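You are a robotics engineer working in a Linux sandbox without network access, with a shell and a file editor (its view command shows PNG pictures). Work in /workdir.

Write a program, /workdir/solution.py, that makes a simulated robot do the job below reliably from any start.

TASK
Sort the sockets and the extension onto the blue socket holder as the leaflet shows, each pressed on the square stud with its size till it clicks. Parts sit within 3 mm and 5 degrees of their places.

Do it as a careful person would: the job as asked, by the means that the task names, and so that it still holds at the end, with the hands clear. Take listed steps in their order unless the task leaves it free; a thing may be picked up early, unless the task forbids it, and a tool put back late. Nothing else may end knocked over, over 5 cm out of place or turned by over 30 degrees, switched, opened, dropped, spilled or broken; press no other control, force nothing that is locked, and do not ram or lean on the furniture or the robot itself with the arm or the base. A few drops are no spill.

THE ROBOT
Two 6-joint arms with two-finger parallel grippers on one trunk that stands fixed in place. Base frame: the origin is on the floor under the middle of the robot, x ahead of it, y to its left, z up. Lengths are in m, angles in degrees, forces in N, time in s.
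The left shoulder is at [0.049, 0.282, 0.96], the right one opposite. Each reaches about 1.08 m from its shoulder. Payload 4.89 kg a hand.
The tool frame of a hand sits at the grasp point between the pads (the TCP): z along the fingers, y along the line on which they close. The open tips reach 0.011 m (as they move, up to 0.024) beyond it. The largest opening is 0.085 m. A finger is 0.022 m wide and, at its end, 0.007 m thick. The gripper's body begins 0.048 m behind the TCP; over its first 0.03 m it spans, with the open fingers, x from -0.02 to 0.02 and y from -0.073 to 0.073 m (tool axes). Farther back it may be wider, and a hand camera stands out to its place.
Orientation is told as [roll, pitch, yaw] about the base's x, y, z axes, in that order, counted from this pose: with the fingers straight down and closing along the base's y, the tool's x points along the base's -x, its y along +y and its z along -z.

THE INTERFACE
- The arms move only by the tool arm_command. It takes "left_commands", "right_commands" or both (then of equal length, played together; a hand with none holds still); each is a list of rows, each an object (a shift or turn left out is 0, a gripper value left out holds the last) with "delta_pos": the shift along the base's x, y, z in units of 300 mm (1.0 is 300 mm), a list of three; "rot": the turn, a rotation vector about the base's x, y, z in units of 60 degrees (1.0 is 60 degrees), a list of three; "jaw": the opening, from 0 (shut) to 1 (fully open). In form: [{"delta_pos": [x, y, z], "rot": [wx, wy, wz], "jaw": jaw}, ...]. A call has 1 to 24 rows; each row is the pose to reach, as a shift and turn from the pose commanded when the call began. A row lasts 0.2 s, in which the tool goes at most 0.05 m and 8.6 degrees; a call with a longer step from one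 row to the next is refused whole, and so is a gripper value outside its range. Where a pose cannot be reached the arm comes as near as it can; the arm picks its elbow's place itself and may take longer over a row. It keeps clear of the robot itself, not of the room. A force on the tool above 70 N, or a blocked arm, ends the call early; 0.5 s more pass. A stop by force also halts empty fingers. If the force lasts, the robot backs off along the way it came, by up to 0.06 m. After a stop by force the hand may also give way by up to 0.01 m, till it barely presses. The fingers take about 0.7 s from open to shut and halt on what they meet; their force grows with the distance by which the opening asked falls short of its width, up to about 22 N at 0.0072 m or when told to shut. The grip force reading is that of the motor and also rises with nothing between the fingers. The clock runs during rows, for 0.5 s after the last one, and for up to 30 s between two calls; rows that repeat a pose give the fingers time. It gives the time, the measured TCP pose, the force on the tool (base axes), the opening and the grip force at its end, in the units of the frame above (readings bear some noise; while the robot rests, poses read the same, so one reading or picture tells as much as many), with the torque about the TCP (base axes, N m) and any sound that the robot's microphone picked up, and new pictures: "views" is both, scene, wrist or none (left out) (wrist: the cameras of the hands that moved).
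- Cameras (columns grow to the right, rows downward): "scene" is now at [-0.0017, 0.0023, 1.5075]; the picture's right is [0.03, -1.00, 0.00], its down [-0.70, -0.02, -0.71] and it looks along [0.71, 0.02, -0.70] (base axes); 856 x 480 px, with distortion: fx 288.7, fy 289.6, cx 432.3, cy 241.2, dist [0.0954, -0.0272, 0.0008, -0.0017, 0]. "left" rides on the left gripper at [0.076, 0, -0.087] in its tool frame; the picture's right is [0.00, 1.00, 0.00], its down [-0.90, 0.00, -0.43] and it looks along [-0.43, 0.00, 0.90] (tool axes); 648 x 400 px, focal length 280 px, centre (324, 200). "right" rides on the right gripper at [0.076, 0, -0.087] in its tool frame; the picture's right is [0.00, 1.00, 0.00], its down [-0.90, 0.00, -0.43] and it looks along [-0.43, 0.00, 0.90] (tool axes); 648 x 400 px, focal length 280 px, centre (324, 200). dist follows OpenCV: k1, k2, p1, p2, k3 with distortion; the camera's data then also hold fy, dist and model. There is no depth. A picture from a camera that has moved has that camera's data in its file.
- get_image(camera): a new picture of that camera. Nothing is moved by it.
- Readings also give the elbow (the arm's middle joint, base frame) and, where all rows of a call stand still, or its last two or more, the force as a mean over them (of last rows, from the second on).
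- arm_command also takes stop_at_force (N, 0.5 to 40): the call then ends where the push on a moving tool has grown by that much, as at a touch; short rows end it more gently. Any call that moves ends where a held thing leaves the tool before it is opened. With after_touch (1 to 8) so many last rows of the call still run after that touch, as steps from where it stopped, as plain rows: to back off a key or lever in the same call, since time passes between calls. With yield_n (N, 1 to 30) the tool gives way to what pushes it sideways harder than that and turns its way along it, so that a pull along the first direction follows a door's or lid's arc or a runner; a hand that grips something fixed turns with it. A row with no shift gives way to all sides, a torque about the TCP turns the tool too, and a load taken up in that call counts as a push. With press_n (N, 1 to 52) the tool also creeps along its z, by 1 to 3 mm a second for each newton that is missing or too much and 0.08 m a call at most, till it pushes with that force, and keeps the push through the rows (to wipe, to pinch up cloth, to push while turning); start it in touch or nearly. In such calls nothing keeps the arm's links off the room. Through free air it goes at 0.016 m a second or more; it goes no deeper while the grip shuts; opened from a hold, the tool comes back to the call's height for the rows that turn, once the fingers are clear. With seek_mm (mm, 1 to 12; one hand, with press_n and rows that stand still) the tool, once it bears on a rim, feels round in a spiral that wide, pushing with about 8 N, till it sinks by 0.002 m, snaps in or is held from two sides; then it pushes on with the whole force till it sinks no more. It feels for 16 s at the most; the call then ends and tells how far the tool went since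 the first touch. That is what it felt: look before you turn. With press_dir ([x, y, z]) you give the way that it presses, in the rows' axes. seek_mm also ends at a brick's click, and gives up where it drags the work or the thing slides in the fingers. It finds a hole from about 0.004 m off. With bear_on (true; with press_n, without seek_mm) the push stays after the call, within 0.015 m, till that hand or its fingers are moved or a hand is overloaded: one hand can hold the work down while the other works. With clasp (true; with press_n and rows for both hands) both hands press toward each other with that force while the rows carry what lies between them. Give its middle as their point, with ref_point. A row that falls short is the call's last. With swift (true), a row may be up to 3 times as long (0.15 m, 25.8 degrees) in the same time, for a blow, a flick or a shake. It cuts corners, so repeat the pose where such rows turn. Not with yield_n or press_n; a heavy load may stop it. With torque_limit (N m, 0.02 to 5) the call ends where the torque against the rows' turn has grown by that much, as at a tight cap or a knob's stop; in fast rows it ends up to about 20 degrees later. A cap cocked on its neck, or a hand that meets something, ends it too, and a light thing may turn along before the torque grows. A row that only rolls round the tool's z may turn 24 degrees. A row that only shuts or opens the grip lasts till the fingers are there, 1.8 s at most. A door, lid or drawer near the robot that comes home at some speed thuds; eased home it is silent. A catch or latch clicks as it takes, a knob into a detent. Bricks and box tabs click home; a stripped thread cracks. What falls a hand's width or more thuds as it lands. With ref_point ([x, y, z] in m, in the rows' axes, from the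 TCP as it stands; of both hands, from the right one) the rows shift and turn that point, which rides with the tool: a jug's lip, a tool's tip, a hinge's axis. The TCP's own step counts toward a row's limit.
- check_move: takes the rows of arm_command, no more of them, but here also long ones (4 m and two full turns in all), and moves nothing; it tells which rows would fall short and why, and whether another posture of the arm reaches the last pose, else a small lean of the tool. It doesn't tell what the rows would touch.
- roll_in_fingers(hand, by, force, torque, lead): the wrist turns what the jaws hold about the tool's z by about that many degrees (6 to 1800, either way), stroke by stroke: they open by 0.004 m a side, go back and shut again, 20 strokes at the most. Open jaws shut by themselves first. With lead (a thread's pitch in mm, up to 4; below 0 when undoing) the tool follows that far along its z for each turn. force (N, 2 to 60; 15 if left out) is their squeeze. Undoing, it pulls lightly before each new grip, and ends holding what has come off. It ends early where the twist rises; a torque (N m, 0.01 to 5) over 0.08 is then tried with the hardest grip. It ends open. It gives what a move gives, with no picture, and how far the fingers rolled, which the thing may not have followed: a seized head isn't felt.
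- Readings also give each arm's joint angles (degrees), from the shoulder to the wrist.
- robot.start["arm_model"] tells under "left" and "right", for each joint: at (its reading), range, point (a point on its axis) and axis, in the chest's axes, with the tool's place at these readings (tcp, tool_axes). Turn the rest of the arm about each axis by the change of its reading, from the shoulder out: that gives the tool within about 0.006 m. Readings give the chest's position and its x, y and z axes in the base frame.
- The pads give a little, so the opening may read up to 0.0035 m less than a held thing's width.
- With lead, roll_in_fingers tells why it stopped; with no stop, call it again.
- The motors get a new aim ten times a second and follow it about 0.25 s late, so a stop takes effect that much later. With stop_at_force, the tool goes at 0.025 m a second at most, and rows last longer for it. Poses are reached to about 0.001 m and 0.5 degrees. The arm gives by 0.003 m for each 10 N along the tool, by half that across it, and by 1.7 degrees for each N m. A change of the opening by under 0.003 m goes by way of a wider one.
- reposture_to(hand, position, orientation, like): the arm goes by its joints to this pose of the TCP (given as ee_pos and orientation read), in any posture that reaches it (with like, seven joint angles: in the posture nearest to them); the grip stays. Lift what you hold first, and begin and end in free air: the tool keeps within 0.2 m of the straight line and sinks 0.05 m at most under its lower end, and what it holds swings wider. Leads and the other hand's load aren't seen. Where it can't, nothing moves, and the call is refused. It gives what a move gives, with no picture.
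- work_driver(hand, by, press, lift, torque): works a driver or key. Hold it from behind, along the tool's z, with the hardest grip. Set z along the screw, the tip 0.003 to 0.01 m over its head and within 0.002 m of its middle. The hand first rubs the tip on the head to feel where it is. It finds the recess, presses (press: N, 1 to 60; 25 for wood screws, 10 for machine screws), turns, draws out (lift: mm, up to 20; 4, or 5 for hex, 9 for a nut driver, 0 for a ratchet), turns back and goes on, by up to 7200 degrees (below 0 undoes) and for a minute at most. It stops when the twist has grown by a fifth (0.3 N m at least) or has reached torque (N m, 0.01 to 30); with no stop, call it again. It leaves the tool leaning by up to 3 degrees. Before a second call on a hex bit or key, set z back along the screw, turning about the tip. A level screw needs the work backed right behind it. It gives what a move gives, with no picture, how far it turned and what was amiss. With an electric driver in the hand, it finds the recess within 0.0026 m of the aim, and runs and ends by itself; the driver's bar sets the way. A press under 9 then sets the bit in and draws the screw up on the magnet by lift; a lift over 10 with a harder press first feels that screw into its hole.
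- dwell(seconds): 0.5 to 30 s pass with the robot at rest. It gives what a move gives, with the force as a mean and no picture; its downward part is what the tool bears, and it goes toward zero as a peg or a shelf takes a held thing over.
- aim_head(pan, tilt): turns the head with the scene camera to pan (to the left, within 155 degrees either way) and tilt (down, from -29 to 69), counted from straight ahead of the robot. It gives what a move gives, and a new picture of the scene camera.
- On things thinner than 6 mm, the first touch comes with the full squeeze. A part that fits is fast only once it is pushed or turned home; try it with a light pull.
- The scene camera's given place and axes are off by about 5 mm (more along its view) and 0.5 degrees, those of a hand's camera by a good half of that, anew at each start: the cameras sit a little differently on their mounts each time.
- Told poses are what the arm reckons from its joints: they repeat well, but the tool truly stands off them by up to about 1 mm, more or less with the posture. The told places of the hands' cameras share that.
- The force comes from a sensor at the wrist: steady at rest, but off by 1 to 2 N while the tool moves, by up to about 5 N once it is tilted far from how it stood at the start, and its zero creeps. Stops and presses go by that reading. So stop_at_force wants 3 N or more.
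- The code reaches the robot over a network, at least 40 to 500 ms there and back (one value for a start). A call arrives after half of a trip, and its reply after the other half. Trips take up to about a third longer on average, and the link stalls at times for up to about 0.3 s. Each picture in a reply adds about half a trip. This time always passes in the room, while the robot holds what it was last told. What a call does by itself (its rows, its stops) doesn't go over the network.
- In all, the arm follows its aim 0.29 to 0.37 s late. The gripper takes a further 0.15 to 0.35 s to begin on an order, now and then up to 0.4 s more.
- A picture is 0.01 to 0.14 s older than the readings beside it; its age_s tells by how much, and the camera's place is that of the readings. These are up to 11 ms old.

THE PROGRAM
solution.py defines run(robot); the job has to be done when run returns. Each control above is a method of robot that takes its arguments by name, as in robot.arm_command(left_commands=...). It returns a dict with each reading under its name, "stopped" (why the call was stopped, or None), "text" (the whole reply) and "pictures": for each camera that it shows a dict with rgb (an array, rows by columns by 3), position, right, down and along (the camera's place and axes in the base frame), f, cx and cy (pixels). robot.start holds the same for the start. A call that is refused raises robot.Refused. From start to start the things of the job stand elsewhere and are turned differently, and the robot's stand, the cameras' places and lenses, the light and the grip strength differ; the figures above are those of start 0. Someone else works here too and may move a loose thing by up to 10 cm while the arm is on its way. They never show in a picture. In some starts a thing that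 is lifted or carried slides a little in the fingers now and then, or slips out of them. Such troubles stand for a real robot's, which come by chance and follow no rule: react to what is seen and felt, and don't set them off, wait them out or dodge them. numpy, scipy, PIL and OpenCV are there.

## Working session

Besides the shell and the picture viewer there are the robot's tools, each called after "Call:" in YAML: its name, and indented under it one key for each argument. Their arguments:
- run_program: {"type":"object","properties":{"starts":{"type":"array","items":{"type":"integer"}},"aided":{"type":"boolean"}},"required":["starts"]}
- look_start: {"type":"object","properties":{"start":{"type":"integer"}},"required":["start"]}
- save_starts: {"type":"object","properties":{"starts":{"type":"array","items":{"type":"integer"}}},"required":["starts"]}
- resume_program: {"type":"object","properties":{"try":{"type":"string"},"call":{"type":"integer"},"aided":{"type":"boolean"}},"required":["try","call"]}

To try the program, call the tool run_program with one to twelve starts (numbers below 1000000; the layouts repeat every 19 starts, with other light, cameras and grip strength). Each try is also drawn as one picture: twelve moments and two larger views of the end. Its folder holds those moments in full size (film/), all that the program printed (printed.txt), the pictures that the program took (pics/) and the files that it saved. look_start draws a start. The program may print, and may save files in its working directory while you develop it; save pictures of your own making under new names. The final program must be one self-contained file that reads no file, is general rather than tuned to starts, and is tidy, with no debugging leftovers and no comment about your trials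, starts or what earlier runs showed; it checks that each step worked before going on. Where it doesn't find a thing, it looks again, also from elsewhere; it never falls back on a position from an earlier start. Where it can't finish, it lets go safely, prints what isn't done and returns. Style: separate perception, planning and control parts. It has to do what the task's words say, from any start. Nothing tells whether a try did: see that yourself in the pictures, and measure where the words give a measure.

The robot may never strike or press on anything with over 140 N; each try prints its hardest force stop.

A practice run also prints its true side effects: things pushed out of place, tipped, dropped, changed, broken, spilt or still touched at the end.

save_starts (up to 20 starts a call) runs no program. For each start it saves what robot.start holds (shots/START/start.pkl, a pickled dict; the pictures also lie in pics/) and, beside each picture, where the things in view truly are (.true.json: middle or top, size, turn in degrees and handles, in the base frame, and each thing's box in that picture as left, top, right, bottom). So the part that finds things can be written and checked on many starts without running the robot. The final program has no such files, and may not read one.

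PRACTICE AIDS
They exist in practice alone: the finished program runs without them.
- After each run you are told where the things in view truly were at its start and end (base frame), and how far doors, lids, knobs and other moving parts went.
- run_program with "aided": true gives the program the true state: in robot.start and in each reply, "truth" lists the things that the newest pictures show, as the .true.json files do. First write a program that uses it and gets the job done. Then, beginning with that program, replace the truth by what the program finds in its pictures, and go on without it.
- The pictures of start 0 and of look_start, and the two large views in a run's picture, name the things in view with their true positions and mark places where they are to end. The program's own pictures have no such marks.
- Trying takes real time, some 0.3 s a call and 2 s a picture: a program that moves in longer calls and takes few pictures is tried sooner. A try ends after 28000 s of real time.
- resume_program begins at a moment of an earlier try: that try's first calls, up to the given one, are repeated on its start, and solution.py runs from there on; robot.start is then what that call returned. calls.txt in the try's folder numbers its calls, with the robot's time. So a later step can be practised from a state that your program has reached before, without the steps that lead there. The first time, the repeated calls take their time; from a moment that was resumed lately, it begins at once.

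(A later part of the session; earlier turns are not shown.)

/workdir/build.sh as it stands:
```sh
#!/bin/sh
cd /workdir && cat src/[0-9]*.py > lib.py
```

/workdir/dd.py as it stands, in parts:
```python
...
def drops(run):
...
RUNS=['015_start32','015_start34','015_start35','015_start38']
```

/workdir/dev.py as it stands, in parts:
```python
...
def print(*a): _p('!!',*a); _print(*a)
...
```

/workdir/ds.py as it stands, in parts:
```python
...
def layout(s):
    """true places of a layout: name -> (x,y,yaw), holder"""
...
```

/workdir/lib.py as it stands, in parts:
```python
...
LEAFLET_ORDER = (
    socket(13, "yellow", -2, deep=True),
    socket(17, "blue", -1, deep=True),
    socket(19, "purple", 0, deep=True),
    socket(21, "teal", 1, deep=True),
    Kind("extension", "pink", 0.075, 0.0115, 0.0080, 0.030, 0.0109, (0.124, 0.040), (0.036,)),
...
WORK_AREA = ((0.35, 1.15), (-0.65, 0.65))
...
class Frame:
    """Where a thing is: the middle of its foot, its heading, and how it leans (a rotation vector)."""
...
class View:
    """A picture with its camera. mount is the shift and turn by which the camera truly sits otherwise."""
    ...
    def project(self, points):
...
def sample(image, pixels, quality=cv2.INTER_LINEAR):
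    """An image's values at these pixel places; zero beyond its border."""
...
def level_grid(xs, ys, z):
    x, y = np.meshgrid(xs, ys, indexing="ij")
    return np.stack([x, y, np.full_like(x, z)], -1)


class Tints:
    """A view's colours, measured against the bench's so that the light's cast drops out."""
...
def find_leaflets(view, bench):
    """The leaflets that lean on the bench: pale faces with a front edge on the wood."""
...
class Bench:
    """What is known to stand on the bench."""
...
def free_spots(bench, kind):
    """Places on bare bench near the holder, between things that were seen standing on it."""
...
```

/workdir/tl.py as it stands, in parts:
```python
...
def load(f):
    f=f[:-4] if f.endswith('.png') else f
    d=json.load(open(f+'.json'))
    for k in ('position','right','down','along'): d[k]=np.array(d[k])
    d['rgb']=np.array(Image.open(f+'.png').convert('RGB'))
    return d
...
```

```bash
cd /workdir && cat src/60_job.py dev.py
```

```text
# ======================================================================================
# The job
# ======================================================================================

class Job:
    ATTEMPTS = 5
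    ENTERED = 0.0033         # a foot this far below a stud's top has slipped over it

    def __init__(self, robot):
        self.robot = robot
        self.arms = {side: Arm(robot, side) for side in SIDES}
        self.working = None
        self.bench = Bench()

    # ---- getting about ----------------------------------------------------------------

    @staticmethod
    def parking(arm):
        return Pose(np.array([0.42, 0.52 if arm.side == "left" else -0.52, 1.05]))

    def go(self, arm, goal):
        """Take a hand to a pose over the bench, with the other one out of the way."""
        if self.working not in (None, arm):
            self.park()
        self.working = arm
        arm.move(*route(self.bench, arm.side, arm.pose, goal, max(arm.opening, arm.width)))

    def park(self):
        if self.working:
            self.go(self.working, self.parking(self.working))
        self.working = None

    def look_from(self, arm, place, height, yaw=0.0, tilt=15.0):
        arm.opening = FULL_OPENING
        pose = Pose(np.array([place[0], place[1], self.bench.height + height]), yaw, tilt)
        self.go(arm, within_reach(self.bench, arm.side, pose))
        return arm.look()

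    def nearer_arm(self, place):
        return self.arms["left" if place[1] > 0 else "right"]

    # ---- looking ----------------------------------------------------------------------

    def find_bench(self):
        """Find the holder and the leaflets with the head's camera."""
        self.park()
        for pan, tilt in ((0, 45), (15, 52), (-15, 52), (0, 35)):
            view = View(self.robot.aim_head(pan=pan, tilt=tilt)["pictures"]["scene"])
            holder = find_holder([view], BENCH_HEIGHTS)
            if holder:
                self.bench.holder, self.bench.leaflets = holder, find_leaflets(view, holder.foot[2])
                if self.bench.leaflets:
                    break
        if self.bench.holder is None:
            raise Trouble("the holder isn't to be seen")
        return view

    def calibrate(self, arm):
        """Find how a hand's camera sits, from views of the holder at several turns of the hand."""
        bench = self.bench
        for back in (0.06, 0.12, 0.0, 0.06):
            views = [self.look_from(arm, bench.holder.foot - (back, 0, 0), 0.24, tilt=8)]
            guess = find_holder(views, BENCH_HEIGHTS, bench.holder.foot)
            if guess is None:
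                self.find_bench()
                continue
            bench.holder = guess
            views += [self.look_from(arm, guess.foot, 0.15, yaw, tilt) for yaw, tilt in ((-55, 0), (0, -8), (55, 0))]
            guess = find_holder(views, guess.foot[2] + np.array([-0.015, 0.015]), guess.foot) or guess
            share, holder, mount = fit_holder(views, guess, reaches=(10, 8, 5, 3, 2, 2), calibrate=True)
            if share >= 0.75:
                bench.holder, arm.holder, arm.mount = holder, holder, mount
                return
        raise Trouble(f"the {arm.side} hand's camera doesn't make the holder out")

    def survey(self, arm, yaw=0.0):
        """Views of this hand's half of the bench."""
        sign = 1 if arm.side == "left" else -1
        stops = ((0.05, 0.11), (-0.10, 0.11), (-0.26, 0.11), (-0.26, 0.33), (-0.10, 0.33), (0.05, 0.33))
        views = [self.look_from(arm, self.bench.holder.foot + (dx, sign * dy, 0), 0.19, yaw) for dx, dy in stops]
        return [Tints(view, self.bench.height) for view in views]

    def note_parts(self, looks, kinds):
        """Put on the map those of these kinds that the views show; gives the others."""
        bench = self.bench
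        grid = level_grid(*[np.arange(low, high, 0.003) for low, high in WORK_AREA], bench.height).reshape(-1, 3)
        grid = grid[bench.off_holder(grid) > 0.005]
        places = [(score, kind, foot) for kind in kinds for score, foot in find_part(looks, kind, grid)]
        missing = list(kinds)
        for kind in kinds:
            bench.loose.pop(kind, None)
        for score, kind, foot in sorted(places, key=lambda place: -place[0]):
            free = all(np.linalg.norm(foot - part.foot) > 0.018 for part in bench.loose.values())
            if kind in missing and free and score > 0.33:
                bench.loose[kind] = Frame(foot)
                bench.known_wood.append(foot)
                missing.remove(kind)
        return missing

    def search(self, kind, near):
        """Look for a part round the place where it was, then all over the bench."""
        looks = []
        if near is not None:
            for shift, yaw in (((-0.06, 0, 0), 0), ((0, 0.07, 0), -35), ((0, -0.07, 0), 35), ((-0.16, 0, 0), 0)):
                looks.append(Tints(self.look_from(self.nearer_arm(near), near + shift, 0.19, yaw), self.bench.height))
            if not self.note_parts(looks, [kind]):
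                return
        for yaw in (0,):
            for arm in self.arms.values():
                looks += self.survey(arm, yaw)
            if not self.note_parts(looks, [kind]):
                return
        raise Trouble("it isn't to be seen standing on the bench")

    def track_holder(self, arm, view, held=()):
        """Bring the holder's place up to date from a hand's view; tell whether that worked."""
        bench = self.bench

        def fit(guess, reaches):
            return fit_holder([view], guess, [*held, *replace(bench, holder=guess).outlines()], reaches)[:2]

        fits = [fit(arm.holder, (2.5, 2, 2))]
        if fits[0][0] < 0.85:
            fits += [fit(bench.holder, reaches) for reaches in ((4, 3, 2), (8, 5, 3, 2))]
        if max(share for share, _ in fits) < 0.6:
            guess = find_holder([view], [bench.height] * 2, bench.holder.foot, held)
            fits += [fit(guess, (10, 8, 5, 3, 2))] if guess else []
        share, holder = max(fits, key=lambda fitted: fitted[0])
        if share >= 0.6:
            bench.holder = arm.holder = holder
        return share >= 0.6

    def watch_grip(self, arm, view, grip):
        """The grip as this view shows it now."""
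        if arm.width < grip.width - 0.005:
            raise Dropped("it slipped out of the fingers")
        tool = arm.measured_pose()
        closing = spokes(tool.yaw + 90)
        expected = Frame(arm.point(grip.foot), tool.yaw - grip.twist, (grip.tilt - tool.tilt) * closing)
        part = measure_held(view, grip.kind, expected, closing)
        if part is None:
            return grip
        return replace(grip, foot=(part.foot - tool.at) @ arm.axes, tilt=tool.tilt + part.lean @ closing,
                       twist=grip.twist + wrap(expected.yaw - part.yaw, 360 / grip.kind.corners))

    # ---- one part ---------------------------------------------------------------------

    def hover(self, kind):
        """Go over a loose part and measure it; gives the plan for it."""
        bench = self.bench
        if kind not in bench.loose:
            self.search(kind, None)
        for turn in (0, 0, 40, -40):
            plan = plan_part(bench, kind)
            if plan is None:
                raise Trouble("no hand gets at it")
            arm, guess = self.arms[plan.side], bench.loose[kind]
            arm.opening = plan.grip.width + 0.03
            pose = plan.grip.pose(guess.foot, np.clip(plan.yaw, -60, 60) + turn).at_height(bench.height + LOOK_HEIGHT)
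            self.go(arm, within_reach(bench, arm.side, pose))
            view = arm.look()
            part = measure_standing(view, kind, guess)
            if part and band_shows(Tints(view, bench.height), kind, part):
                bench.loose[kind] = part
                plan = plan_part(bench, kind, [arm.side])
                if plan:
                    return plan
            else:
                self.search(kind, guess.foot)
        raise Trouble("it can't be made out from close by")

    def pick(self, arm, plan):
        """Take a part from the bench; gives the grip as it came out."""
        kind, part = plan.grip.kind, self.bench.loose[plan.grip.kind]
        goal = plan.grip.pose(part.foot, plan.yaw)
        arm.opening = plan.grip.width + PICK_PLAY
        above = goal.at_height(self.bench.height + LOOK_HEIGHT)
        arm.move(above)
        arm.settle(above, plan.grip.foot)
        if arm.lower(goal.at[2], force=6):
            raise Trouble("the fingers met something on their way down")
        part = measure_standing(arm.look(), kind, part, 0.004)
        if part is None:
            raise Trouble("it isn't between the fingers")
        arm.set_opening(0.0)
        if abs(arm.width - plan.grip.width) > 0.003:
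            arm.set_opening(plan.grip.width + PICK_PLAY)
            raise Trouble("the fingers didn't close on it")
        tool = arm.measured_pose()
        foot = (part.foot - tool.at) @ arm.axes * (1, 0, 1)
        return self.watch_grip(arm, arm.look(), replace(plan.grip, foot=foot, tilt=tool.tilt, twist=tool.yaw - part.yaw))

    def lift(self, arm):
        arm.move(arm.pose.at_height(max(arm.pose.at[2], self.bench.height + CARRY_HEIGHT)), step=0.025)

    def release(self, arm, grip, play):
        arm.set_opening(grip.width + play)
        self.lift(arm)

    def put_down(self, arm, grip, spot, yaw):
        """Stand a held part on the bench."""
        self.go(arm, grip.pose(spot, yaw).at_height(self.bench.height + CARRY_HEIGHT))
        grip = self.watch_grip(arm, arm.look(), grip)
        goal = grip.pose(spot, yaw)
        arm.move(goal.at_height(arm.pose.at[2]))
        if not arm.lower(goal.at[2] + 0.006, force=6):
            arm.lower(goal.at[2] - 0.006, force=4, step=0.001)
        self.bench.loose[grip.kind] = Frame(arm.point(grip.foot), arm.pose.yaw - grip.twist)
        self.release(arm, grip, PICK_PLAY)

    def held_outline(self, arm, grip):
        return [cylinder(arm.point(grip.foot), grip.kind.radius + 0.002, 0, grip.kind.height)]

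    def over_stud(self, grip, yaw, gap):
        return grip.pose(self.bench.seat(grip.kind).foot + (STUD_TOP - SEAT + gap) * UP, yaw)

    def aim(self, arm, grip, hole):
        """The tool's yaw at which a hole with this turn suits the stud; None if the hand has no room."""
        yaw, cost = seating_yaw(seating_costs(self.bench, grip)[arm.side], grip.twist + self.bench.holder.yaw + hole)
        return yaw if cost < 100 else None

    def bring(self, arm, grip, hole):
        """Carry a part high over its stud, wherever the holder is by now; gives the grip and the tool's yaw."""
        bench = self.bench
        for back in (0, 0, 0.08, 0.16, 0, 0):
            yaw, before = self.aim(arm, grip, hole), bench.seat(grip.kind).foot
            if yaw is None:
                return grip, None
            self.go(arm, self.over_stud(grip, yaw, 0).at_height(bench.height + CARRY_HEIGHT).shifted((-back, 0, 0)))
            view = arm.look()
            grip = self.watch_grip(arm, view, grip)
            if self.track_holder(arm, view, self.held_outline(arm, grip)):
                if np.linalg.norm(bench.seat(grip.kind).foot - before) < 0.008:
                    return grip, self.aim(arm, grip, hole)
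        raise Trouble("the holder isn't to be seen from above")

    def approach(self, arm, grip, hole):
        """Bring a part to just over its stud; gives the grip and the tool's yaw, None where it can't be done."""
        bench = self.bench
        for chances in (2, 1, 0):
            grip, yaw = self.bring(arm, grip, hole)
            if yaw is None:
                break
            start, before = self.over_stud(grip, yaw, 0.009), bench.seat(grip.kind).foot
            arm.move(start.at_height(arm.pose.at[2]))
            if not arm.lower(start.at[2], force=6):
                view = arm.look()
                grip = self.watch_grip(arm, view, grip)
                seen = self.track_holder(arm, view, self.held_outline(arm, grip))
                if (seen or not chances) and np.linalg.norm(bench.seat(grip.kind).foot - before) < 0.004:
                    return grip, yaw + wrap(grip.twist + bench.holder.yaw + hole - yaw, 90)
            self.lift(arm)
        return grip, None

    def try_on(self, arm, grip, yaw, seek):
        """Lower a part on its stud at this yaw of the tool; gives how deep its foot went."""
        arm.settle(self.over_stud(grip, yaw, 0.003), grip.foot)
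        top = self.bench.height + STUD_TOP
        arm.lower(arm.pose.at[2] - 0.009, force=5, step=0.001)
        if seek and top - arm.point(grip.foot)[2] < self.ENTERED:
            arm.seek()
        return top - arm.point(grip.foot)[2]

    def press_home(self, arm, grip):
        """Push a part that sits on its stud down till it clicks."""
        for force in (22, 32, 40):
            if "snap" in arm.heard or "click" in arm.heard:
                return
            arm.lower(arm.pose.at[2] + self.bench.height + SEAT - arm.point(grip.foot)[2] - 0.012, force, step=0.0015)

    def seat(self, arm, grip):
        """Put a held part on its stud and let go; gives the grip if the part is still in the hand."""
        bench = self.bench
        depths = {hole: -abs(wrap(grip.twist + bench.holder.yaw + hole, 90)) for hole in grip.kind.holes}
        for seek in (False, False, True):
            for hole in sorted(depths, key=depths.get, reverse=True):
                grip, yaw = self.approach(arm, grip, hole)
                if yaw is None:
                    continue
                depths[hole] = self.try_on(arm, grip, yaw, seek)
                if depths[hole] > self.ENTERED:
                    self.press_home(arm, grip)
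                    self.release(arm, grip, RELEASE_PLAY)
                    return None
                self.lift(arm)
        return grip

    def check_seated(self, arm, kind):
        view = arm.look()
        self.track_holder(arm, view)
        seat = self.bench.seat(kind)
        part = measure_standing(view, kind, seat)
        return part is not None and np.linalg.norm(part.foot - seat.foot) < 0.003

    def handle(self, kind):
        """One go at a part: from the bench to its stud, or to a better spot."""
        plan = self.hover(kind)
        arm, home = self.arms[plan.side], self.bench.loose[kind].foot
        grip = self.pick(arm, plan)
        del self.bench.loose[kind]
        self.lift(arm)
        if plan.spot is not None:
            self.put_down(arm, grip, plan.spot, plan.spot_yaw)
            return
        grip = self.seat(arm, grip)
        if grip:
            self.put_down(arm, grip, home, plan.yaw)
            raise Trouble("it didn't go on its stud")
        self.bench.seated.append(kind)
        if not self.check_seated(arm, kind):
            print(kind.name, "does not look seated")

    def run(self):
        for arm in self.arms.values():
            arm.move(arm.pose.at_height(max(arm.pose.at[2], 1.05)), self.parking(arm))
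        head_view = self.find_bench()
        looks = []
        for arm in self.arms.values():
            self.calibrate(arm)
            self.bench.leaflets = find_leaflets(head_view, self.bench.height) or self.bench.leaflets
            looks += self.survey(arm)
        self.note_parts(looks, LEAFLET_ORDER)
        for kind in LEAFLET_ORDER:
            for _ in range(self.ATTEMPTS):
                try:
                    self.handle(kind)
                except Trouble as trouble:
                    print(f"{kind.name}: {trouble}")
                    self.lift(self.working)
                    if kind not in self.bench.loose and not isinstance(trouble, Dropped):
                        break
                if kind in self.bench.seated:
                    break
        self.park()


def run(robot):
    Job(robot).run()


# ---- development logging (not part of the final program) ----
import pickle as _pickle, time as _time, traceback as _tb
np.set_printoptions(precision=1, suppress=True, linewidth=200)
_LOG=[]; _CALLS=[]; _S={'n':0,'pics':0}
def _p(*a):
    line=' '.join(str(x) for x in a).replace('np.float64','').replace('np.int64','').replace('array','')
    _LOG.append(f"[{_S['n']}] "+line)
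_print=print
def print(*a): _p('!!',*a); _print(*a)
class _Robot:
    def __init__(s,r): s._r=r; s.start=r.start; s.Refused=r.Refused; s.truth={}
    def __getattr__(s,name):
        f=getattr(s._r,name)
        def g(**k):
            out=f(**k); _S['n']+=1
            _CALLS.append((name,k,{a:b for a,b in out.items() if a not in ('pictures','text')}))
            if out.get('heard') and out['heard']!='snap': _p('HEARD',out['heard'])
            if out.get('stopped') and 'as much as was asked' not in out['stopped']: _p('STOP',out['stopped'])
            return out
        return g
def _wrap(obj,name,after):
    f=obj[name] if isinstance(obj,dict) else getattr(obj,name)
    def g(*a,**k):
        r=f(*a,**k); after(r,*a,**k); return r
    if isinstance(obj,dict): obj[name]=g
    else: setattr(obj,name,g)
_G=globals()
_wrap(_G,'fit_holder',lambda r,v,g,*a,**k:_p('   holder',r[1].foot*1e3,round(r[1].yaw,2),round(r[0],2),fit_holder.info[1:3],*((r[2][:3]*1e3,np.degrees(r[2][3:])) if k.get('calibrate') else ())))
_wrap(_G,'find_holder',lambda r,*a,**k:_p('   find_holder',r and (r.foot*1e3,r.yaw),getattr(find_holder,'info',0)))
_wrap(_G,'measure_standing',lambda r,v,k,g,*a:_p('   standing',r and ((r.foot-g.foot)*1e3,round(wrap(r.yaw-g.yaw,360/k.corners),1)),round(measure_standing.info,2)))
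_wrap(Job,'watch_grip',lambda r,s,arm,v,g:_p('   grip',r.foot*1e3,round(r.tilt,1),round(r.twist,1),'q',round(measure_held.info,2),'w',arm.width,'CHANGED' if np.linalg.norm(r.foot-g.foot)>.0015 else ''))
_wrap(Job,'hover',lambda r,s,k:_p(k.name,'plan',r.side,'tilt',r.grip.tilt,'yaw',r.yaw,'foot',r.grip.foot*1e3,'cost',round(r.cost,1),'spot',r.spot,'at',s.bench.loose[k].foot*1e3))
_wrap(Job,'try_on',lambda r,s,arm,g,yaw,seek:_p('  TRY',round(arm.pose.yaw,1),'seek' if seek else '','depth',round(r*1e3,1),'off',(arm.point(g.foot)-s.bench.seat(g.kind).foot)[:2]*1e3))
_wrap(Job,'press_home',lambda r,s,arm,g:_p('  PRESS',arm.heard,(arm.point(g.foot)-s.bench.seat(g.kind).foot)*1e3))
_wrap(Job,'note_parts',lambda r,s,l,k:_p('  note_parts missing',[x.name for x in r],[(x.name[-9:],s.bench.loose[x].foot[:2]*1e3) for x in k if x in s.bench.loose and len(k)<3]))
_wrap(Arm,'settle',lambda r,s,g,t:_p('   settle',(s.point(t)-g.at-g.axes@t)*1e3))
_run=run
def run(robot):
    t0=_time.time()
    try: _run(_Robot(robot))
    except Exception: _p(_tb.format_exc()); _print(_tb.format_exc()[-600:])
    _pickle.dump(_CALLS,open('calls.pkl','wb'))
    open('dev.txt','w').write('\n'.join(_LOG)+'\n')
    _print('snaps',sum('PRESS snap' in l for l in _LOG),'tries',sum('TRY' in l for l in _LOG),'seeks',sum('seek depth' in l for l in _LOG),'real',round(_time.time()-t0))
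```

View /workdir/start0/pics/000_scene.png

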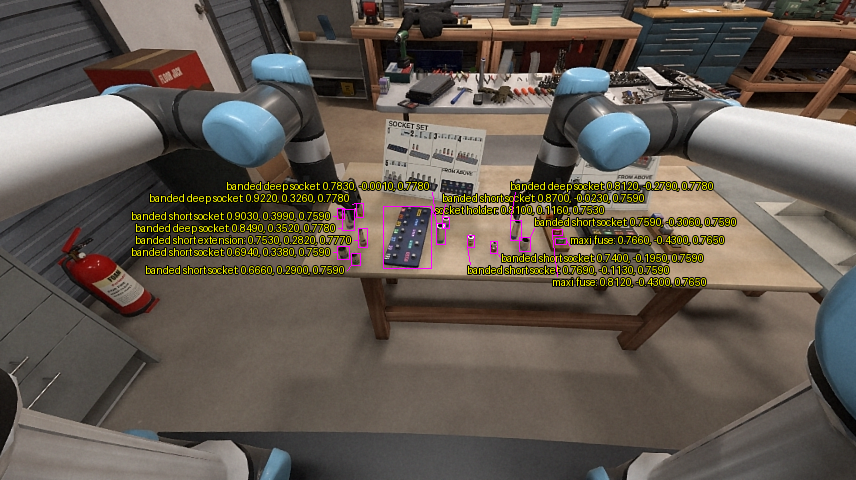

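```bash
cd /workdir && ls runs && cat x_drop.py dd.py t15.py t9.py summ.py && nproc && free -g
```

```text
002_start1
003_start4
004_start4
005_start4
006_start4
007_start4
008_start4
009_start19
010_start20
010_start21
010_start22
010_start23
010_start24
010_start25
010_start26
010_start27
010_start28
010_start29
010_start30
010_start31
011_start4
012_start4
013_start23
014_start32
014_start33
014_start34
014_start35
014_start36
014_start37
014_start38
014_start39
015_start32
015_start34
015_start35
015_start38

import pickle
def run(robot):
    job=Job(robot); rng=np.random.default_rng(int(robot.start['left_ee_pos'][0]*1e4))
    log={'views':[],'drops':[]}
    def keep(tag,arm,view):
        p=dict(arm.reply['pictures'][arm.side]); p['rgb']=cv2.imencode('.png',np.asarray(p['rgb']))[1]
        log['views'].append((tag,arm.side,p,arm.mount.copy(),arm.width,arm.reply.get('truth'),arm.holder))
    try:
        for arm in job.arms.values(): arm.move(arm.pose.at_height(max(arm.pose.at[2],1.05)),job.parking(arm))
        head=job.find_bench(); looks=[]
        for arm in job.arms.values():
            job.calibrate(arm); job.bench.leaflets=find_leaflets(head,job.bench.height) or job.bench.leaflets
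            looks+=job.survey(arm)
        print('missing',job.note_parts(looks,LEAFLET_ORDER)); b=job.bench
        log['before']={k.name:p.foot for k,p in b.loose.items()}; log['leaflets']=[(l.foot,l.yaw) for l in b.leaflets]
        order=sorted(b.loose,key=lambda k:b.loose[k].foot[1]); onholder=rng.choice(len(order),3,replace=False)
        for i,kind in enumerate(order):
            try:
                plan=job.hover(kind); arm=job.arms[plan.side]; grip=job.pick(arm,plan); foot=b.loose.pop(kind).foot; job.lift(arm)
                goal=replace(arm.pose,tilt=rng.uniform(10,40),yaw=rng.uniform(-70,70))
                if i in onholder:
                    goal=Pose(b.seat(kind).foot,goal.yaw,rng.uniform(0,10)).at_height(arm.pose.at[2]-rng.uniform(0,.04))
                else: goal=goal.shifted((.04*(foot[0]<.55)-.04*(foot[0]>.85),0,-rng.uniform(0,.05)))
                job.go(arm,within_reach(b,arm.side,goal))
                arm.set_opening(grip.width+.02); log['drops'].append((kind.name,arm.point(grip.foot))); job.lift(arm)
            except Trouble as t:
                print(kind.name,t); arm=job.working; arm.opening=.06; arm.pose=arm.measured_pose(); arm.send([arm.pose]); job.lift(arm)
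        job.park()
        T=robot.aim_head(pan=0,tilt=45)['truth']; log['truth']=T
        T=T if isinstance(T,list) else T['things']
        P=[t for t in T if 'banded' in t['name']]
        print(len(P),[t.get('tilt',0) for t in P])
        for arm in job.arms.values():
            sign=1 if arm.side=='left' else -1
            for dx,dy in ((0.05, 0.11), (-0.10, 0.11), (-0.26, 0.11), (-0.26, 0.33), (-0.10, 0.33), (0.05, 0.33)):
                keep('survey',arm,job.look_from(arm,b.holder.foot+(dx,sign*dy,0),.19))
            for n,t in enumerate(P):
                if job.nearer_arm(t['centre']) is arm and t.get('tilt',0)+1000*(t['centre'][2]>.78)>3:
                    at=np.array(t['centre'])+rng.normal(0,.004,3)
                    for yaw,tilt in ((-65,0),(0,8),(65,0)):
                        keep(tuple(t['centre']),arm,job.look_from(arm,at,.135,yaw,tilt))
        job.park()
    finally:
        log['views']=[(*v[:-1],(v[-1].foot,v[-1].yaw)) for v in log['views']]
        pickle.dump(log,open('drop.pkl','wb'))
from lib import *
import pickle
from ds import NAMES
K={k.name:k for k in LEAFLET_ORDER}
def drops(run):
    log=pickle.load(open(f'runs/{run}/drop.pkl','rb'))
    T=log['truth']; T=T if isinstance(T,list) else T['things']
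    P=[t for t in T if 'banded' in t['name']]; names=list(NAMES)
    if len(P)==11: names.remove('socket 14')
    V=[]
    for tag,side,p,m,w,tr,h in log['views']:
        p['rgb']=cv2.imdecode(p['rgb'],1); V.append((tag,side,View(p,m,w),Frame(*h)))
    return log,dict(zip(names,P)),V
RUNS=['015_start32','015_start34','015_start35','015_start38']
from dd import *
import time,sys
np.set_printoptions(precision=1,suppress=True,linewidth=200)
for run in RUNS:
    log,P,V=drops(run)
    for n,t in P.items():
        vs=[(v,h) for tag,s,v,h in V if tag==tuple(t['centre'])]
        if not vs: continue
        k=K[n]; b=Bench(vs[0][1],[Frame(*l) for l in log['leaflets']]); c=np.array(t['centre']); t0=time.time()
        R=find_anyhow([v for v,h in vs],b,k,[(x-.06,x+.06) for x in c[:2]])
        if not R: print(run[-2:],n,'NONE'); continue
        sc,f=R[0]; m=f.points(k.height/2*UP); d=f.axes[:,2]
        print(run[-2:],n.replace('socket ','').ljust(9),'%.2f'%sc,(m-c)*1e3,'tilt %3d/%3.0f'%(t.get('tilt',0),f.tipped),'hd %4.0f'%wrap(heading(d)-t['yaw']),np.round([100*r[0] for r in R[1:]]),'%.1fs'%(time.time()-t0))
from lib import *
from ds import *
import time,sys
np.set_printoptions(precision=2,suppress=True,linewidth=200)
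print(len(hand_cloud(.03)))
for s in range(19):
    P,H=layout(s); d=pickle.load(open(f'shots/{s}/start.pkl','rb'))
    lf=find_leaflets(View(d['pictures']['scene']),.74)
    b=Bench(Frame(np.array([*H[:2],.74]),H[2]),lf,{k:Frame(np.array([*P[k.name][:2],.74]),P[k.name][2]) for k in LEAFLET_ORDER})
    b.known_wood=[p.foot for p in b.loose.values()]
    t0=time.time(); out=[]
    for k in LEAFLET_ORDER:
        for i in range(3):
            p=plan_part(b,k)
            if p is None: out.append('NONE'); break
            tip=-(Pose(np.zeros(3),0,p.grip.tilt).axes@(p.grip.foot-[0,0,tip_reach(p.grip.width)-.01]))[2]-.01
            out.append('%s%s%d/%.0f:%.0f'%('>' if p.spot is not None else '',p.side[0],p.grip.tilt,tip*1e3,p.cost))
            if p.spot is None: break
            b.loose[k]=Frame(p.spot,b.loose[k].yaw+p.spot_yaw-p.yaw)
        del b.loose[k]; b.seated.append(k)
    print(s,len(lf),' '.join(out),round(time.time()-t0),flush=True)
import json,pickle
for s in range(19):
    T={}
    for c in ['scene','left','right']:
        for t in json.load(open(f'shots/{s}/pics/000_{c}.true.json'))['things']:
            T[(t['name'],tuple(t['centre']))]=t
    d=pickle.load(open(f'shots/{s}/start.pkl','rb'))
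    print('START',s,d['left_ee_pos'],d['right_ee_pos'],d['head pan, tilt'], len(T))
    for t in T.values():
        if 'fuse' in t['name']: continue
        print('   ',t['name'][7:] if 'band' in t['name'] else t['name'],t['centre'],t['size'],t['yaw'],t['tilt'])
2
               total        used        free      shared  buff/cache   available
Mem:               3           0           3           0           0           3
Swap:              0           0           0
```

```bash
cd /workdir && cat ds.py && cat > t17.py <<'EOF'
from lib import *
from ds import *
import json
np.set_printoptions(precision=2,suppress=True,linewidth=200)
img=np.full((4*300,5*380,3),255,np.uint8)
for s in range(19):
    P,H=layout(s); d=pickle.load(open(f'shots/{s}/start.pkl','rb'))
    lf=find_leaflets(View(d['pictures']['scene']),.74)
    b=Bench(Frame(np.array([*H[:2],.74]),H[2]),lf,{k:Frame(np.array([*P[k.name][:2],.74]),P[k.name][2]) for k in LEAFLET_ORDER})
    b.known_wood=[p.foot for p in b.loose.values()]
    T=json.load(open(f'shots/{s}/pics/000_scene.true.json'))['things']
    F=[t['centre'] for t in T if 'banded' not in t['name'] and 'holder' not in t['name']]
    v=View(d['pictures']['scene'])
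    g=level_grid(np.linspace(1.25,.35,300),np.linspace(.57*1.2,-.57*1.2,380),.74)
    top=sample(v.rgb,v.project(g)).astype(np.uint8).copy()
    px=lambda p:(int((.684-p[1])/1.368*380),int((1.25-p[0])/.9*300))
    for p in b.loose.values(): cv2.circle(top,px(p.foot),3,(255,0,0),-1)
    for p in F: cv2.circle(top,px(p),4,(255,255,0),1)
    for p in free_spots(b,LEAFLET_ORDER[0]): cv2.circle(top,px(p),2,(0,160,0),-1)
    cv2.putText(top,str(s),(5,20),0,.7,(255,255,255),2)
    img[s//5*300:s//5*300+300,s%5*380:s%5*380+380]=top
    print(s,set(t['name'] for t in T if 'banded' not in t['name'] and 'holder' not in t['name']),end=' ')
cv2.imwrite('pics/lay.png',img[...,::-1])
EOF
./build.sh; python t17.py; tail -3 runs/014_start33/calls.txt
```

```text
import pickle,glob,json,numpy as np
NAMES=['socket 10','socket 12','socket 13','socket 14','socket 17','socket 19','socket 22','deep socket 13','deep socket 17','deep socket 19','deep socket 21','extension']
def layout(s):
    """true places of a layout: name -> (x,y,yaw), holder"""
    best=None
    for c in ['scene','left','right']:
        T=json.load(open(f'shots/{s%19}/pics/000_{c}.true.json'))['things']
        P=[t for t in T if 'banded' in t['name']]
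        if len(P)==12:
            H=[t for t in T if t['name']=='socket holder'][0]
            return {n:(*t['centre'][:2],t['yaw']) for n,t in zip(NAMES,P)},(*H['centre'][:2],H['yaw'])
    raise Exception(s)
def logs():
    for f in sorted(glob.glob('runs/009_start*/log.pkl')+glob.glob('runs/01[01]_start*/log.pkl')):
        yield int(f.split('start')[1].split('/')[0]),pickle.load(open(f,'rb'))
0 {'maxi fuse'} 1 {'maxi fuse'} 2 {'maxi fuse'} 3 {'maxi fuse'} 4 {'maxi fuse'} 5 {'maxi fuse'} 6 {'maxi fuse'} 7 {'maxi fuse'} 8 {'maxi fuse'} 9 {'maxi fuse'} 10 set() 11 {'maxi fuse'} 12 {'maxi fuse'} 13 {'maxi fuse'} 14 {'maxi fuse'} 15 {'maxi fuse'} 16 {'maxi fuse'} 17 {'maxi fuse'} 18 {'maxi fuse'} 413 908.0 s arm_command
414 908.1 s get_image
415 912.1 s arm_command
```

View /workdir/pics/lay.png

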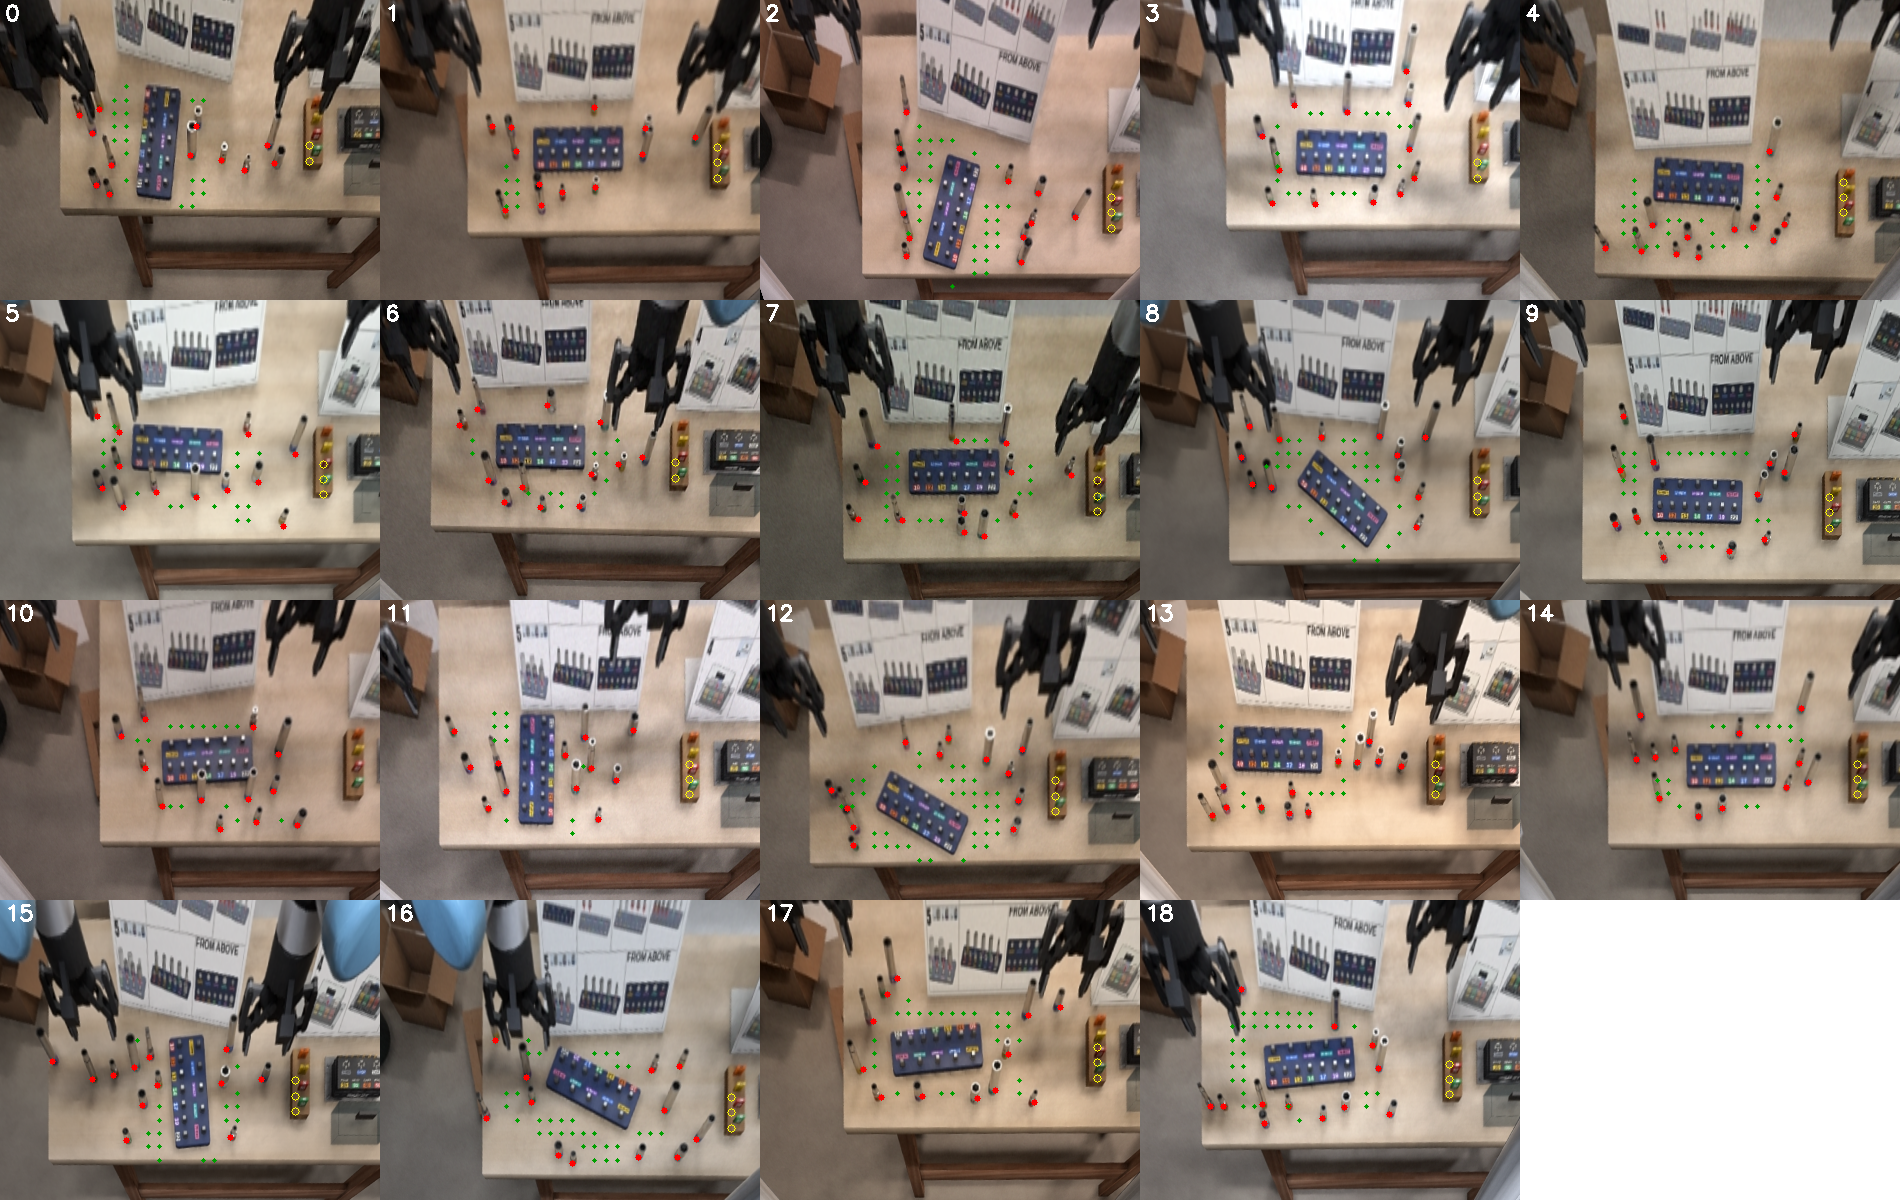

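```bash
cd /workdir && cat > t18.py <<'EOF'
from dd import *
rows=[]
for run in RUNS:
    log,P,V=drops(run)
    vs=[v for tag,s,v,h in V if tag=='survey']
    z=V[0][3].foot[2]
    grid=level_grid(*[np.arange(lo,hi,0.005) for lo,hi in WORK_AREA],z)
    tot=np.zeros(grid.shape[:2]); wt=tot.copy(); col=np.zeros(grid.shape)
    for v in vs:
        t=Tints(v,z); px=v.project(grid)
        w=sample(t.clear,px)*np.clip((0.6-np.linalg.norm(grid-v.position,axis=2))/0.3,0,1)
        wood=((np.linalg.norm(t.chroma,axis=2)<0.09)&(t.brightness>0.55)).astype(np.float32)
        tot+=w*sample(wood,px); wt+=w; col+=w[...,None]*sample(v.rgb,px)
    a=col/(wt[...,None]+1e-6); b=np.repeat((255*tot/(wt+.05))[...,None],3,2); c=255*(b>255*.25)
    rows.append(np.hstack([x[::-1,::-1] for x in (a,b,c)]))
cv2.imwrite('pics/wood.png',cv2.resize(np.vstack(rows).astype(np.uint8),None,fx=1.6,fy=1.6)[...,::-1])
EOF
python t18.py
```

```text
(no output)
```

View /workdir/pics/wood.png

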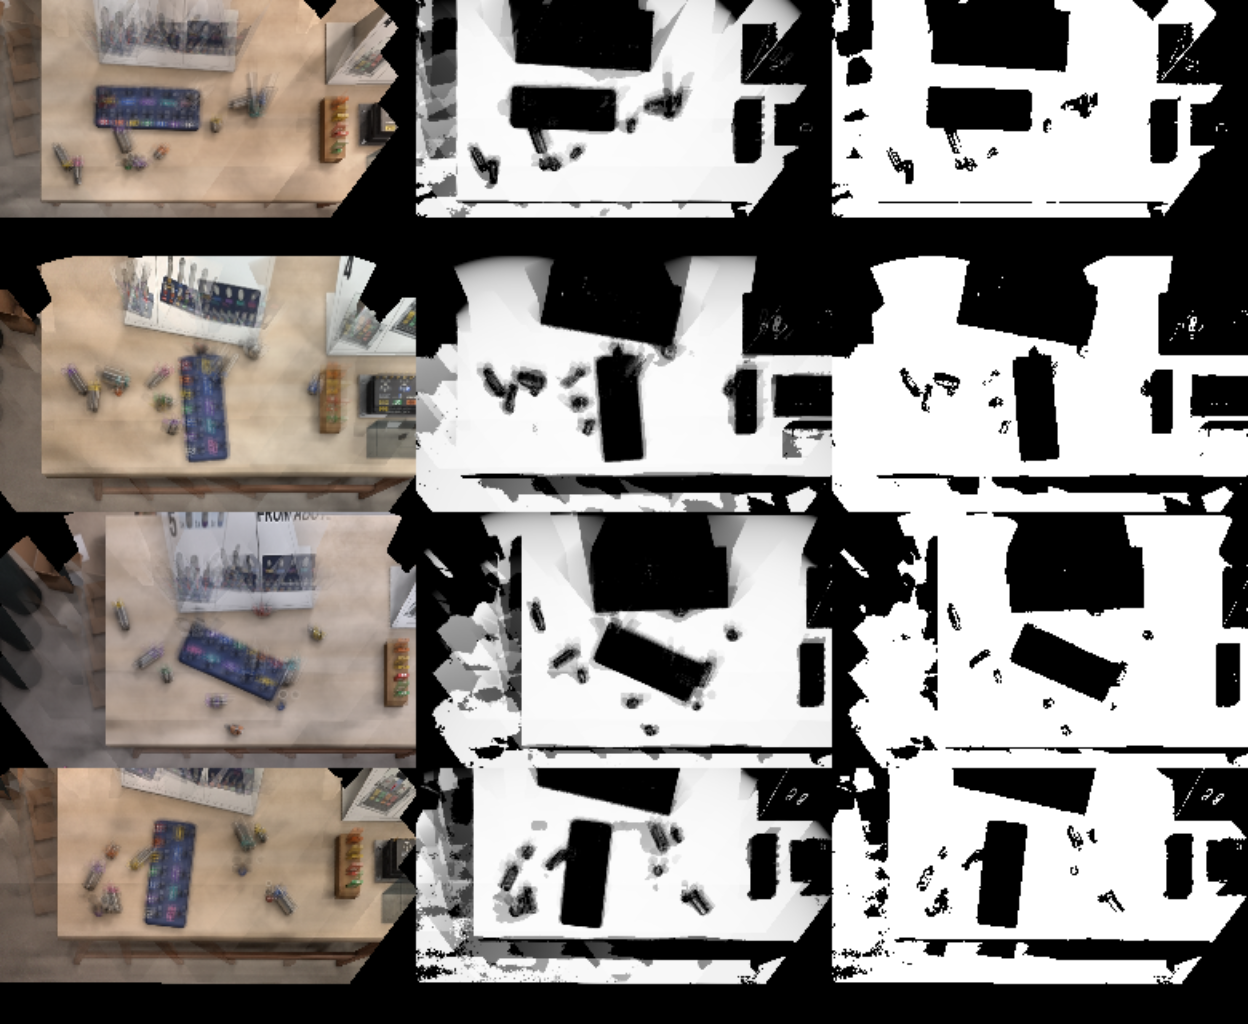

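```bash
cd /workdir && cat > t19.py <<'EOF'
import pickle,glob
for f in sorted(glob.glob('runs/014_*/calls.pkl')):
    C=pickle.load(open(f,'rb'))
    for i,(n,k,o) in enumerate(C):
        if 'left the tool' in str(o.get('stopped')):
            print(f,o['stopped'])
            for j in range(i-2,min(i+2,len(C))):
                n,k,o=C[j]; s='left' if 'left_commands' in k or k.get('camera')=='left' else 'right'
                print('   ',j+1,n,len(k.get(s+'_commands',[])),o.get('time'),o.get(s+'_ee_pos'),o.get(s+'_gripper_width'),o.get(s+'_grasp_force'),o.get('heard'),str(o.get('stopped'))[:30])
EOF
python t19.py; sed -n 1,40p runs/014_start36/dev.txt | cut -c1-170
```

```text
runs/014_start33/calls.pkl stopped in row 1 (right hand): the held thing left the tool; the commanded pose is now the measured one
    341 get_image 0 None None None None None None
    342 arm_command 9 755.6 [0.8489, -0.1046, 0.9251] 0.0 27.3 thud None
    343 arm_command 6 756.5 [0.8488, -0.1048, 0.9243] 0.0 27.3 None stopped in row 1 (right hand):
    344 arm_command 3 758.0 [0.8489, -0.1047, 0.9259] 0.0 26.7 None None
runs/014_start36/calls.pkl stopped in row 1 (left hand): the held thing left the tool; the commanded pose is now the measured one
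    150 arm_command 7 325.8 [0.746, 0.1541, 0.9252] 0.0 23.6 None None
    151 get_image 0 None None None None None None
    152 arm_command 1 326.9 [0.7459, 0.1541, 0.9254] 0.0 23.7 None stopped in row 1 (left hand): 
runs/014_start37/calls.pkl stopped in row 8 (left hand): the held thing left the tool; the commanded pose is now the measured one
    73 arm_command 2 167.1 [0.7423, -0.1729, 0.7987] 0.0254 31.8 None None
    74 get_image 0 None None None None None None
    75 arm_command 8 169.8 [0.7421, -0.173, 0.9186] 0.0 26.1 None stopped in row 8 (left hand): 
    76 arm_command 3 171.3 [0.7421, -0.1732, 0.926] 0.0 25.2 None None
runs/014_start37/calls.pkl stopped in row 9 (right hand): the held thing left the tool; the commanded pose is now the measured one
    210 arm_command 2 459.5 [0.8115, -0.1538, 0.7711] 0.0226 32.0 None None
    211 get_image 0 None None None None None None
    212 arm_command 9 465.1 [0.8112, -0.1541, 0.9186] 0.0 25.9 None stopped in row 9 (right hand):
    213 arm_command 3 466.5 [0.8109, -0.1539, 0.9257] 0.0 26.0 None None
[3]    find_holder (([804.,  32., 720.]), (96.0)) (0.54, ([1. , 0.1]))
[5]    find_holder (([796.,  32., 740.]), (93.0)) (0.63, ([ 0.9, -0.1]))
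[11]    holder [796.1  34.8 740.3] 94.78 0.85 (1012, 0.12) [ 2.4  1.3 -3.3] [ 0.  -0.2 -0.1]
[26]    find_holder (([796. ,  32. , 740.3]), (93.0)) (0.61, ([ 0.9, -0.3]))
[32]    holder [795.8  33.4 740.3] 94.84 0.85 (1020, 0.12) [1.7 0.8 1.5] [-0.6 -0.  -0.1]
[44]   note_parts missing [] []
[47]    standing (([ 0.4, -0.2, -0.2]), (21.0)) 0.93
[47] deep socket 13 plan left tilt 0 yaw -10.0 foot [ 0.   0.  58.3] cost 1.7 spot None at [741.4 311.8 740.1]
[50]    settle [-0.   0.3  0.1]
[52]    standing (([-0.1,  0.2,  0.3]), (0.2)) 0.89
[54]    grip [ 0.8  0.7 58.2] 0.3 -31.1 q 0.88 w 0.0227 
[57]    grip [ 0.7  0.5 58.5] 0.4 -31.7 q 0.9 w 0.0227 
[57]    holder [796.1  34.6 740.2] 94.76 0.86 (212, 0.15)
[60]    grip [ 0.1  0.3 58. ] 0.1 -31.6 q 0.94 w 0.0227 
[60]    holder [796.3  34.6 740.3] 94.75 0.89 (131, 0.12)
[62]    settle [-0.6 -0.4 -0.1]
[63]   TRY 3.1  depth 0.4 off [ 0.2 -0. ]
[66]    grip [ 1.2  0.6 58.4] 0.3 -27.1 q 0.89 w 0.0227 
[66]    holder [796.3  34.9 740.1] 94.76 0.85 (234, 0.14)
[69]    grip [ 0.6  0.7 58.5] 0.1 -31.5 q 0.94 w 0.0227 
[69]    holder [796.4  34.8 740.2] 94.75 0.91 (128, 0.07)
[71]    settle [ 0.   0.  -0.3]
[72]   TRY -26.8  depth 4.6 off [-0.   0.1]
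[73]   PRESS snap [ 0.1 -0.3 -0.5]
[76]    holder [796.4  34.9 740.3] 94.76 0.84 (231, 0.13)
[76]    holder [796.4  34.9 740.3] 94.76 0.84 (231, 0.13)
[76]    holder [796.4  34.9 740.3] 94.76 0.84 (231, 0.13)
[76]    standing (([0.1, 0.1, 0.2]), (28.9)) 0.9
[79]    standing (([-0.2, -0.4,  0.3]), (20.1)) 0.94
[79] deep socket 17 plan right tilt 0 yaw 0.0 foot [ 0.   0.  58.1] cost 1.7 spot None at [ 903.8 -282.4  740.6]
[82]    settle [-0.5  0.2  0.5]
[84]    standing (([ 0.3, -0. , -0.4]), (0.2)) 0.82
[86]    grip [-0.4 -0.7 58.5] 0.2 -20.0 q 0.89 w 0.0253 
[89]    grip [-0.6  0.3 58.2] 0.3 -20.3 q 0.89 w 0.0253 
[89]    holder [795.8  33.6 740.3] 94.82 0.78 (165, 0.16)
[89]    holder [795.8  33.6 740.3] 94.82 0.77 (165, 0.15)
[89]    holder [795.8  33.6 740.3] 94.82 0.78 (165, 0.16)
[92]    grip [-0.6 -0.  57.9] 0.4 -20.2 q 0.88 w 0.0253 
[92]    holder [795.8  33.3 740.4] 94.79 0.8 (128, 0.09)
[92]    holder [795.8  33.3 740.4] 94.79 0.8 (128, 0.09)
```

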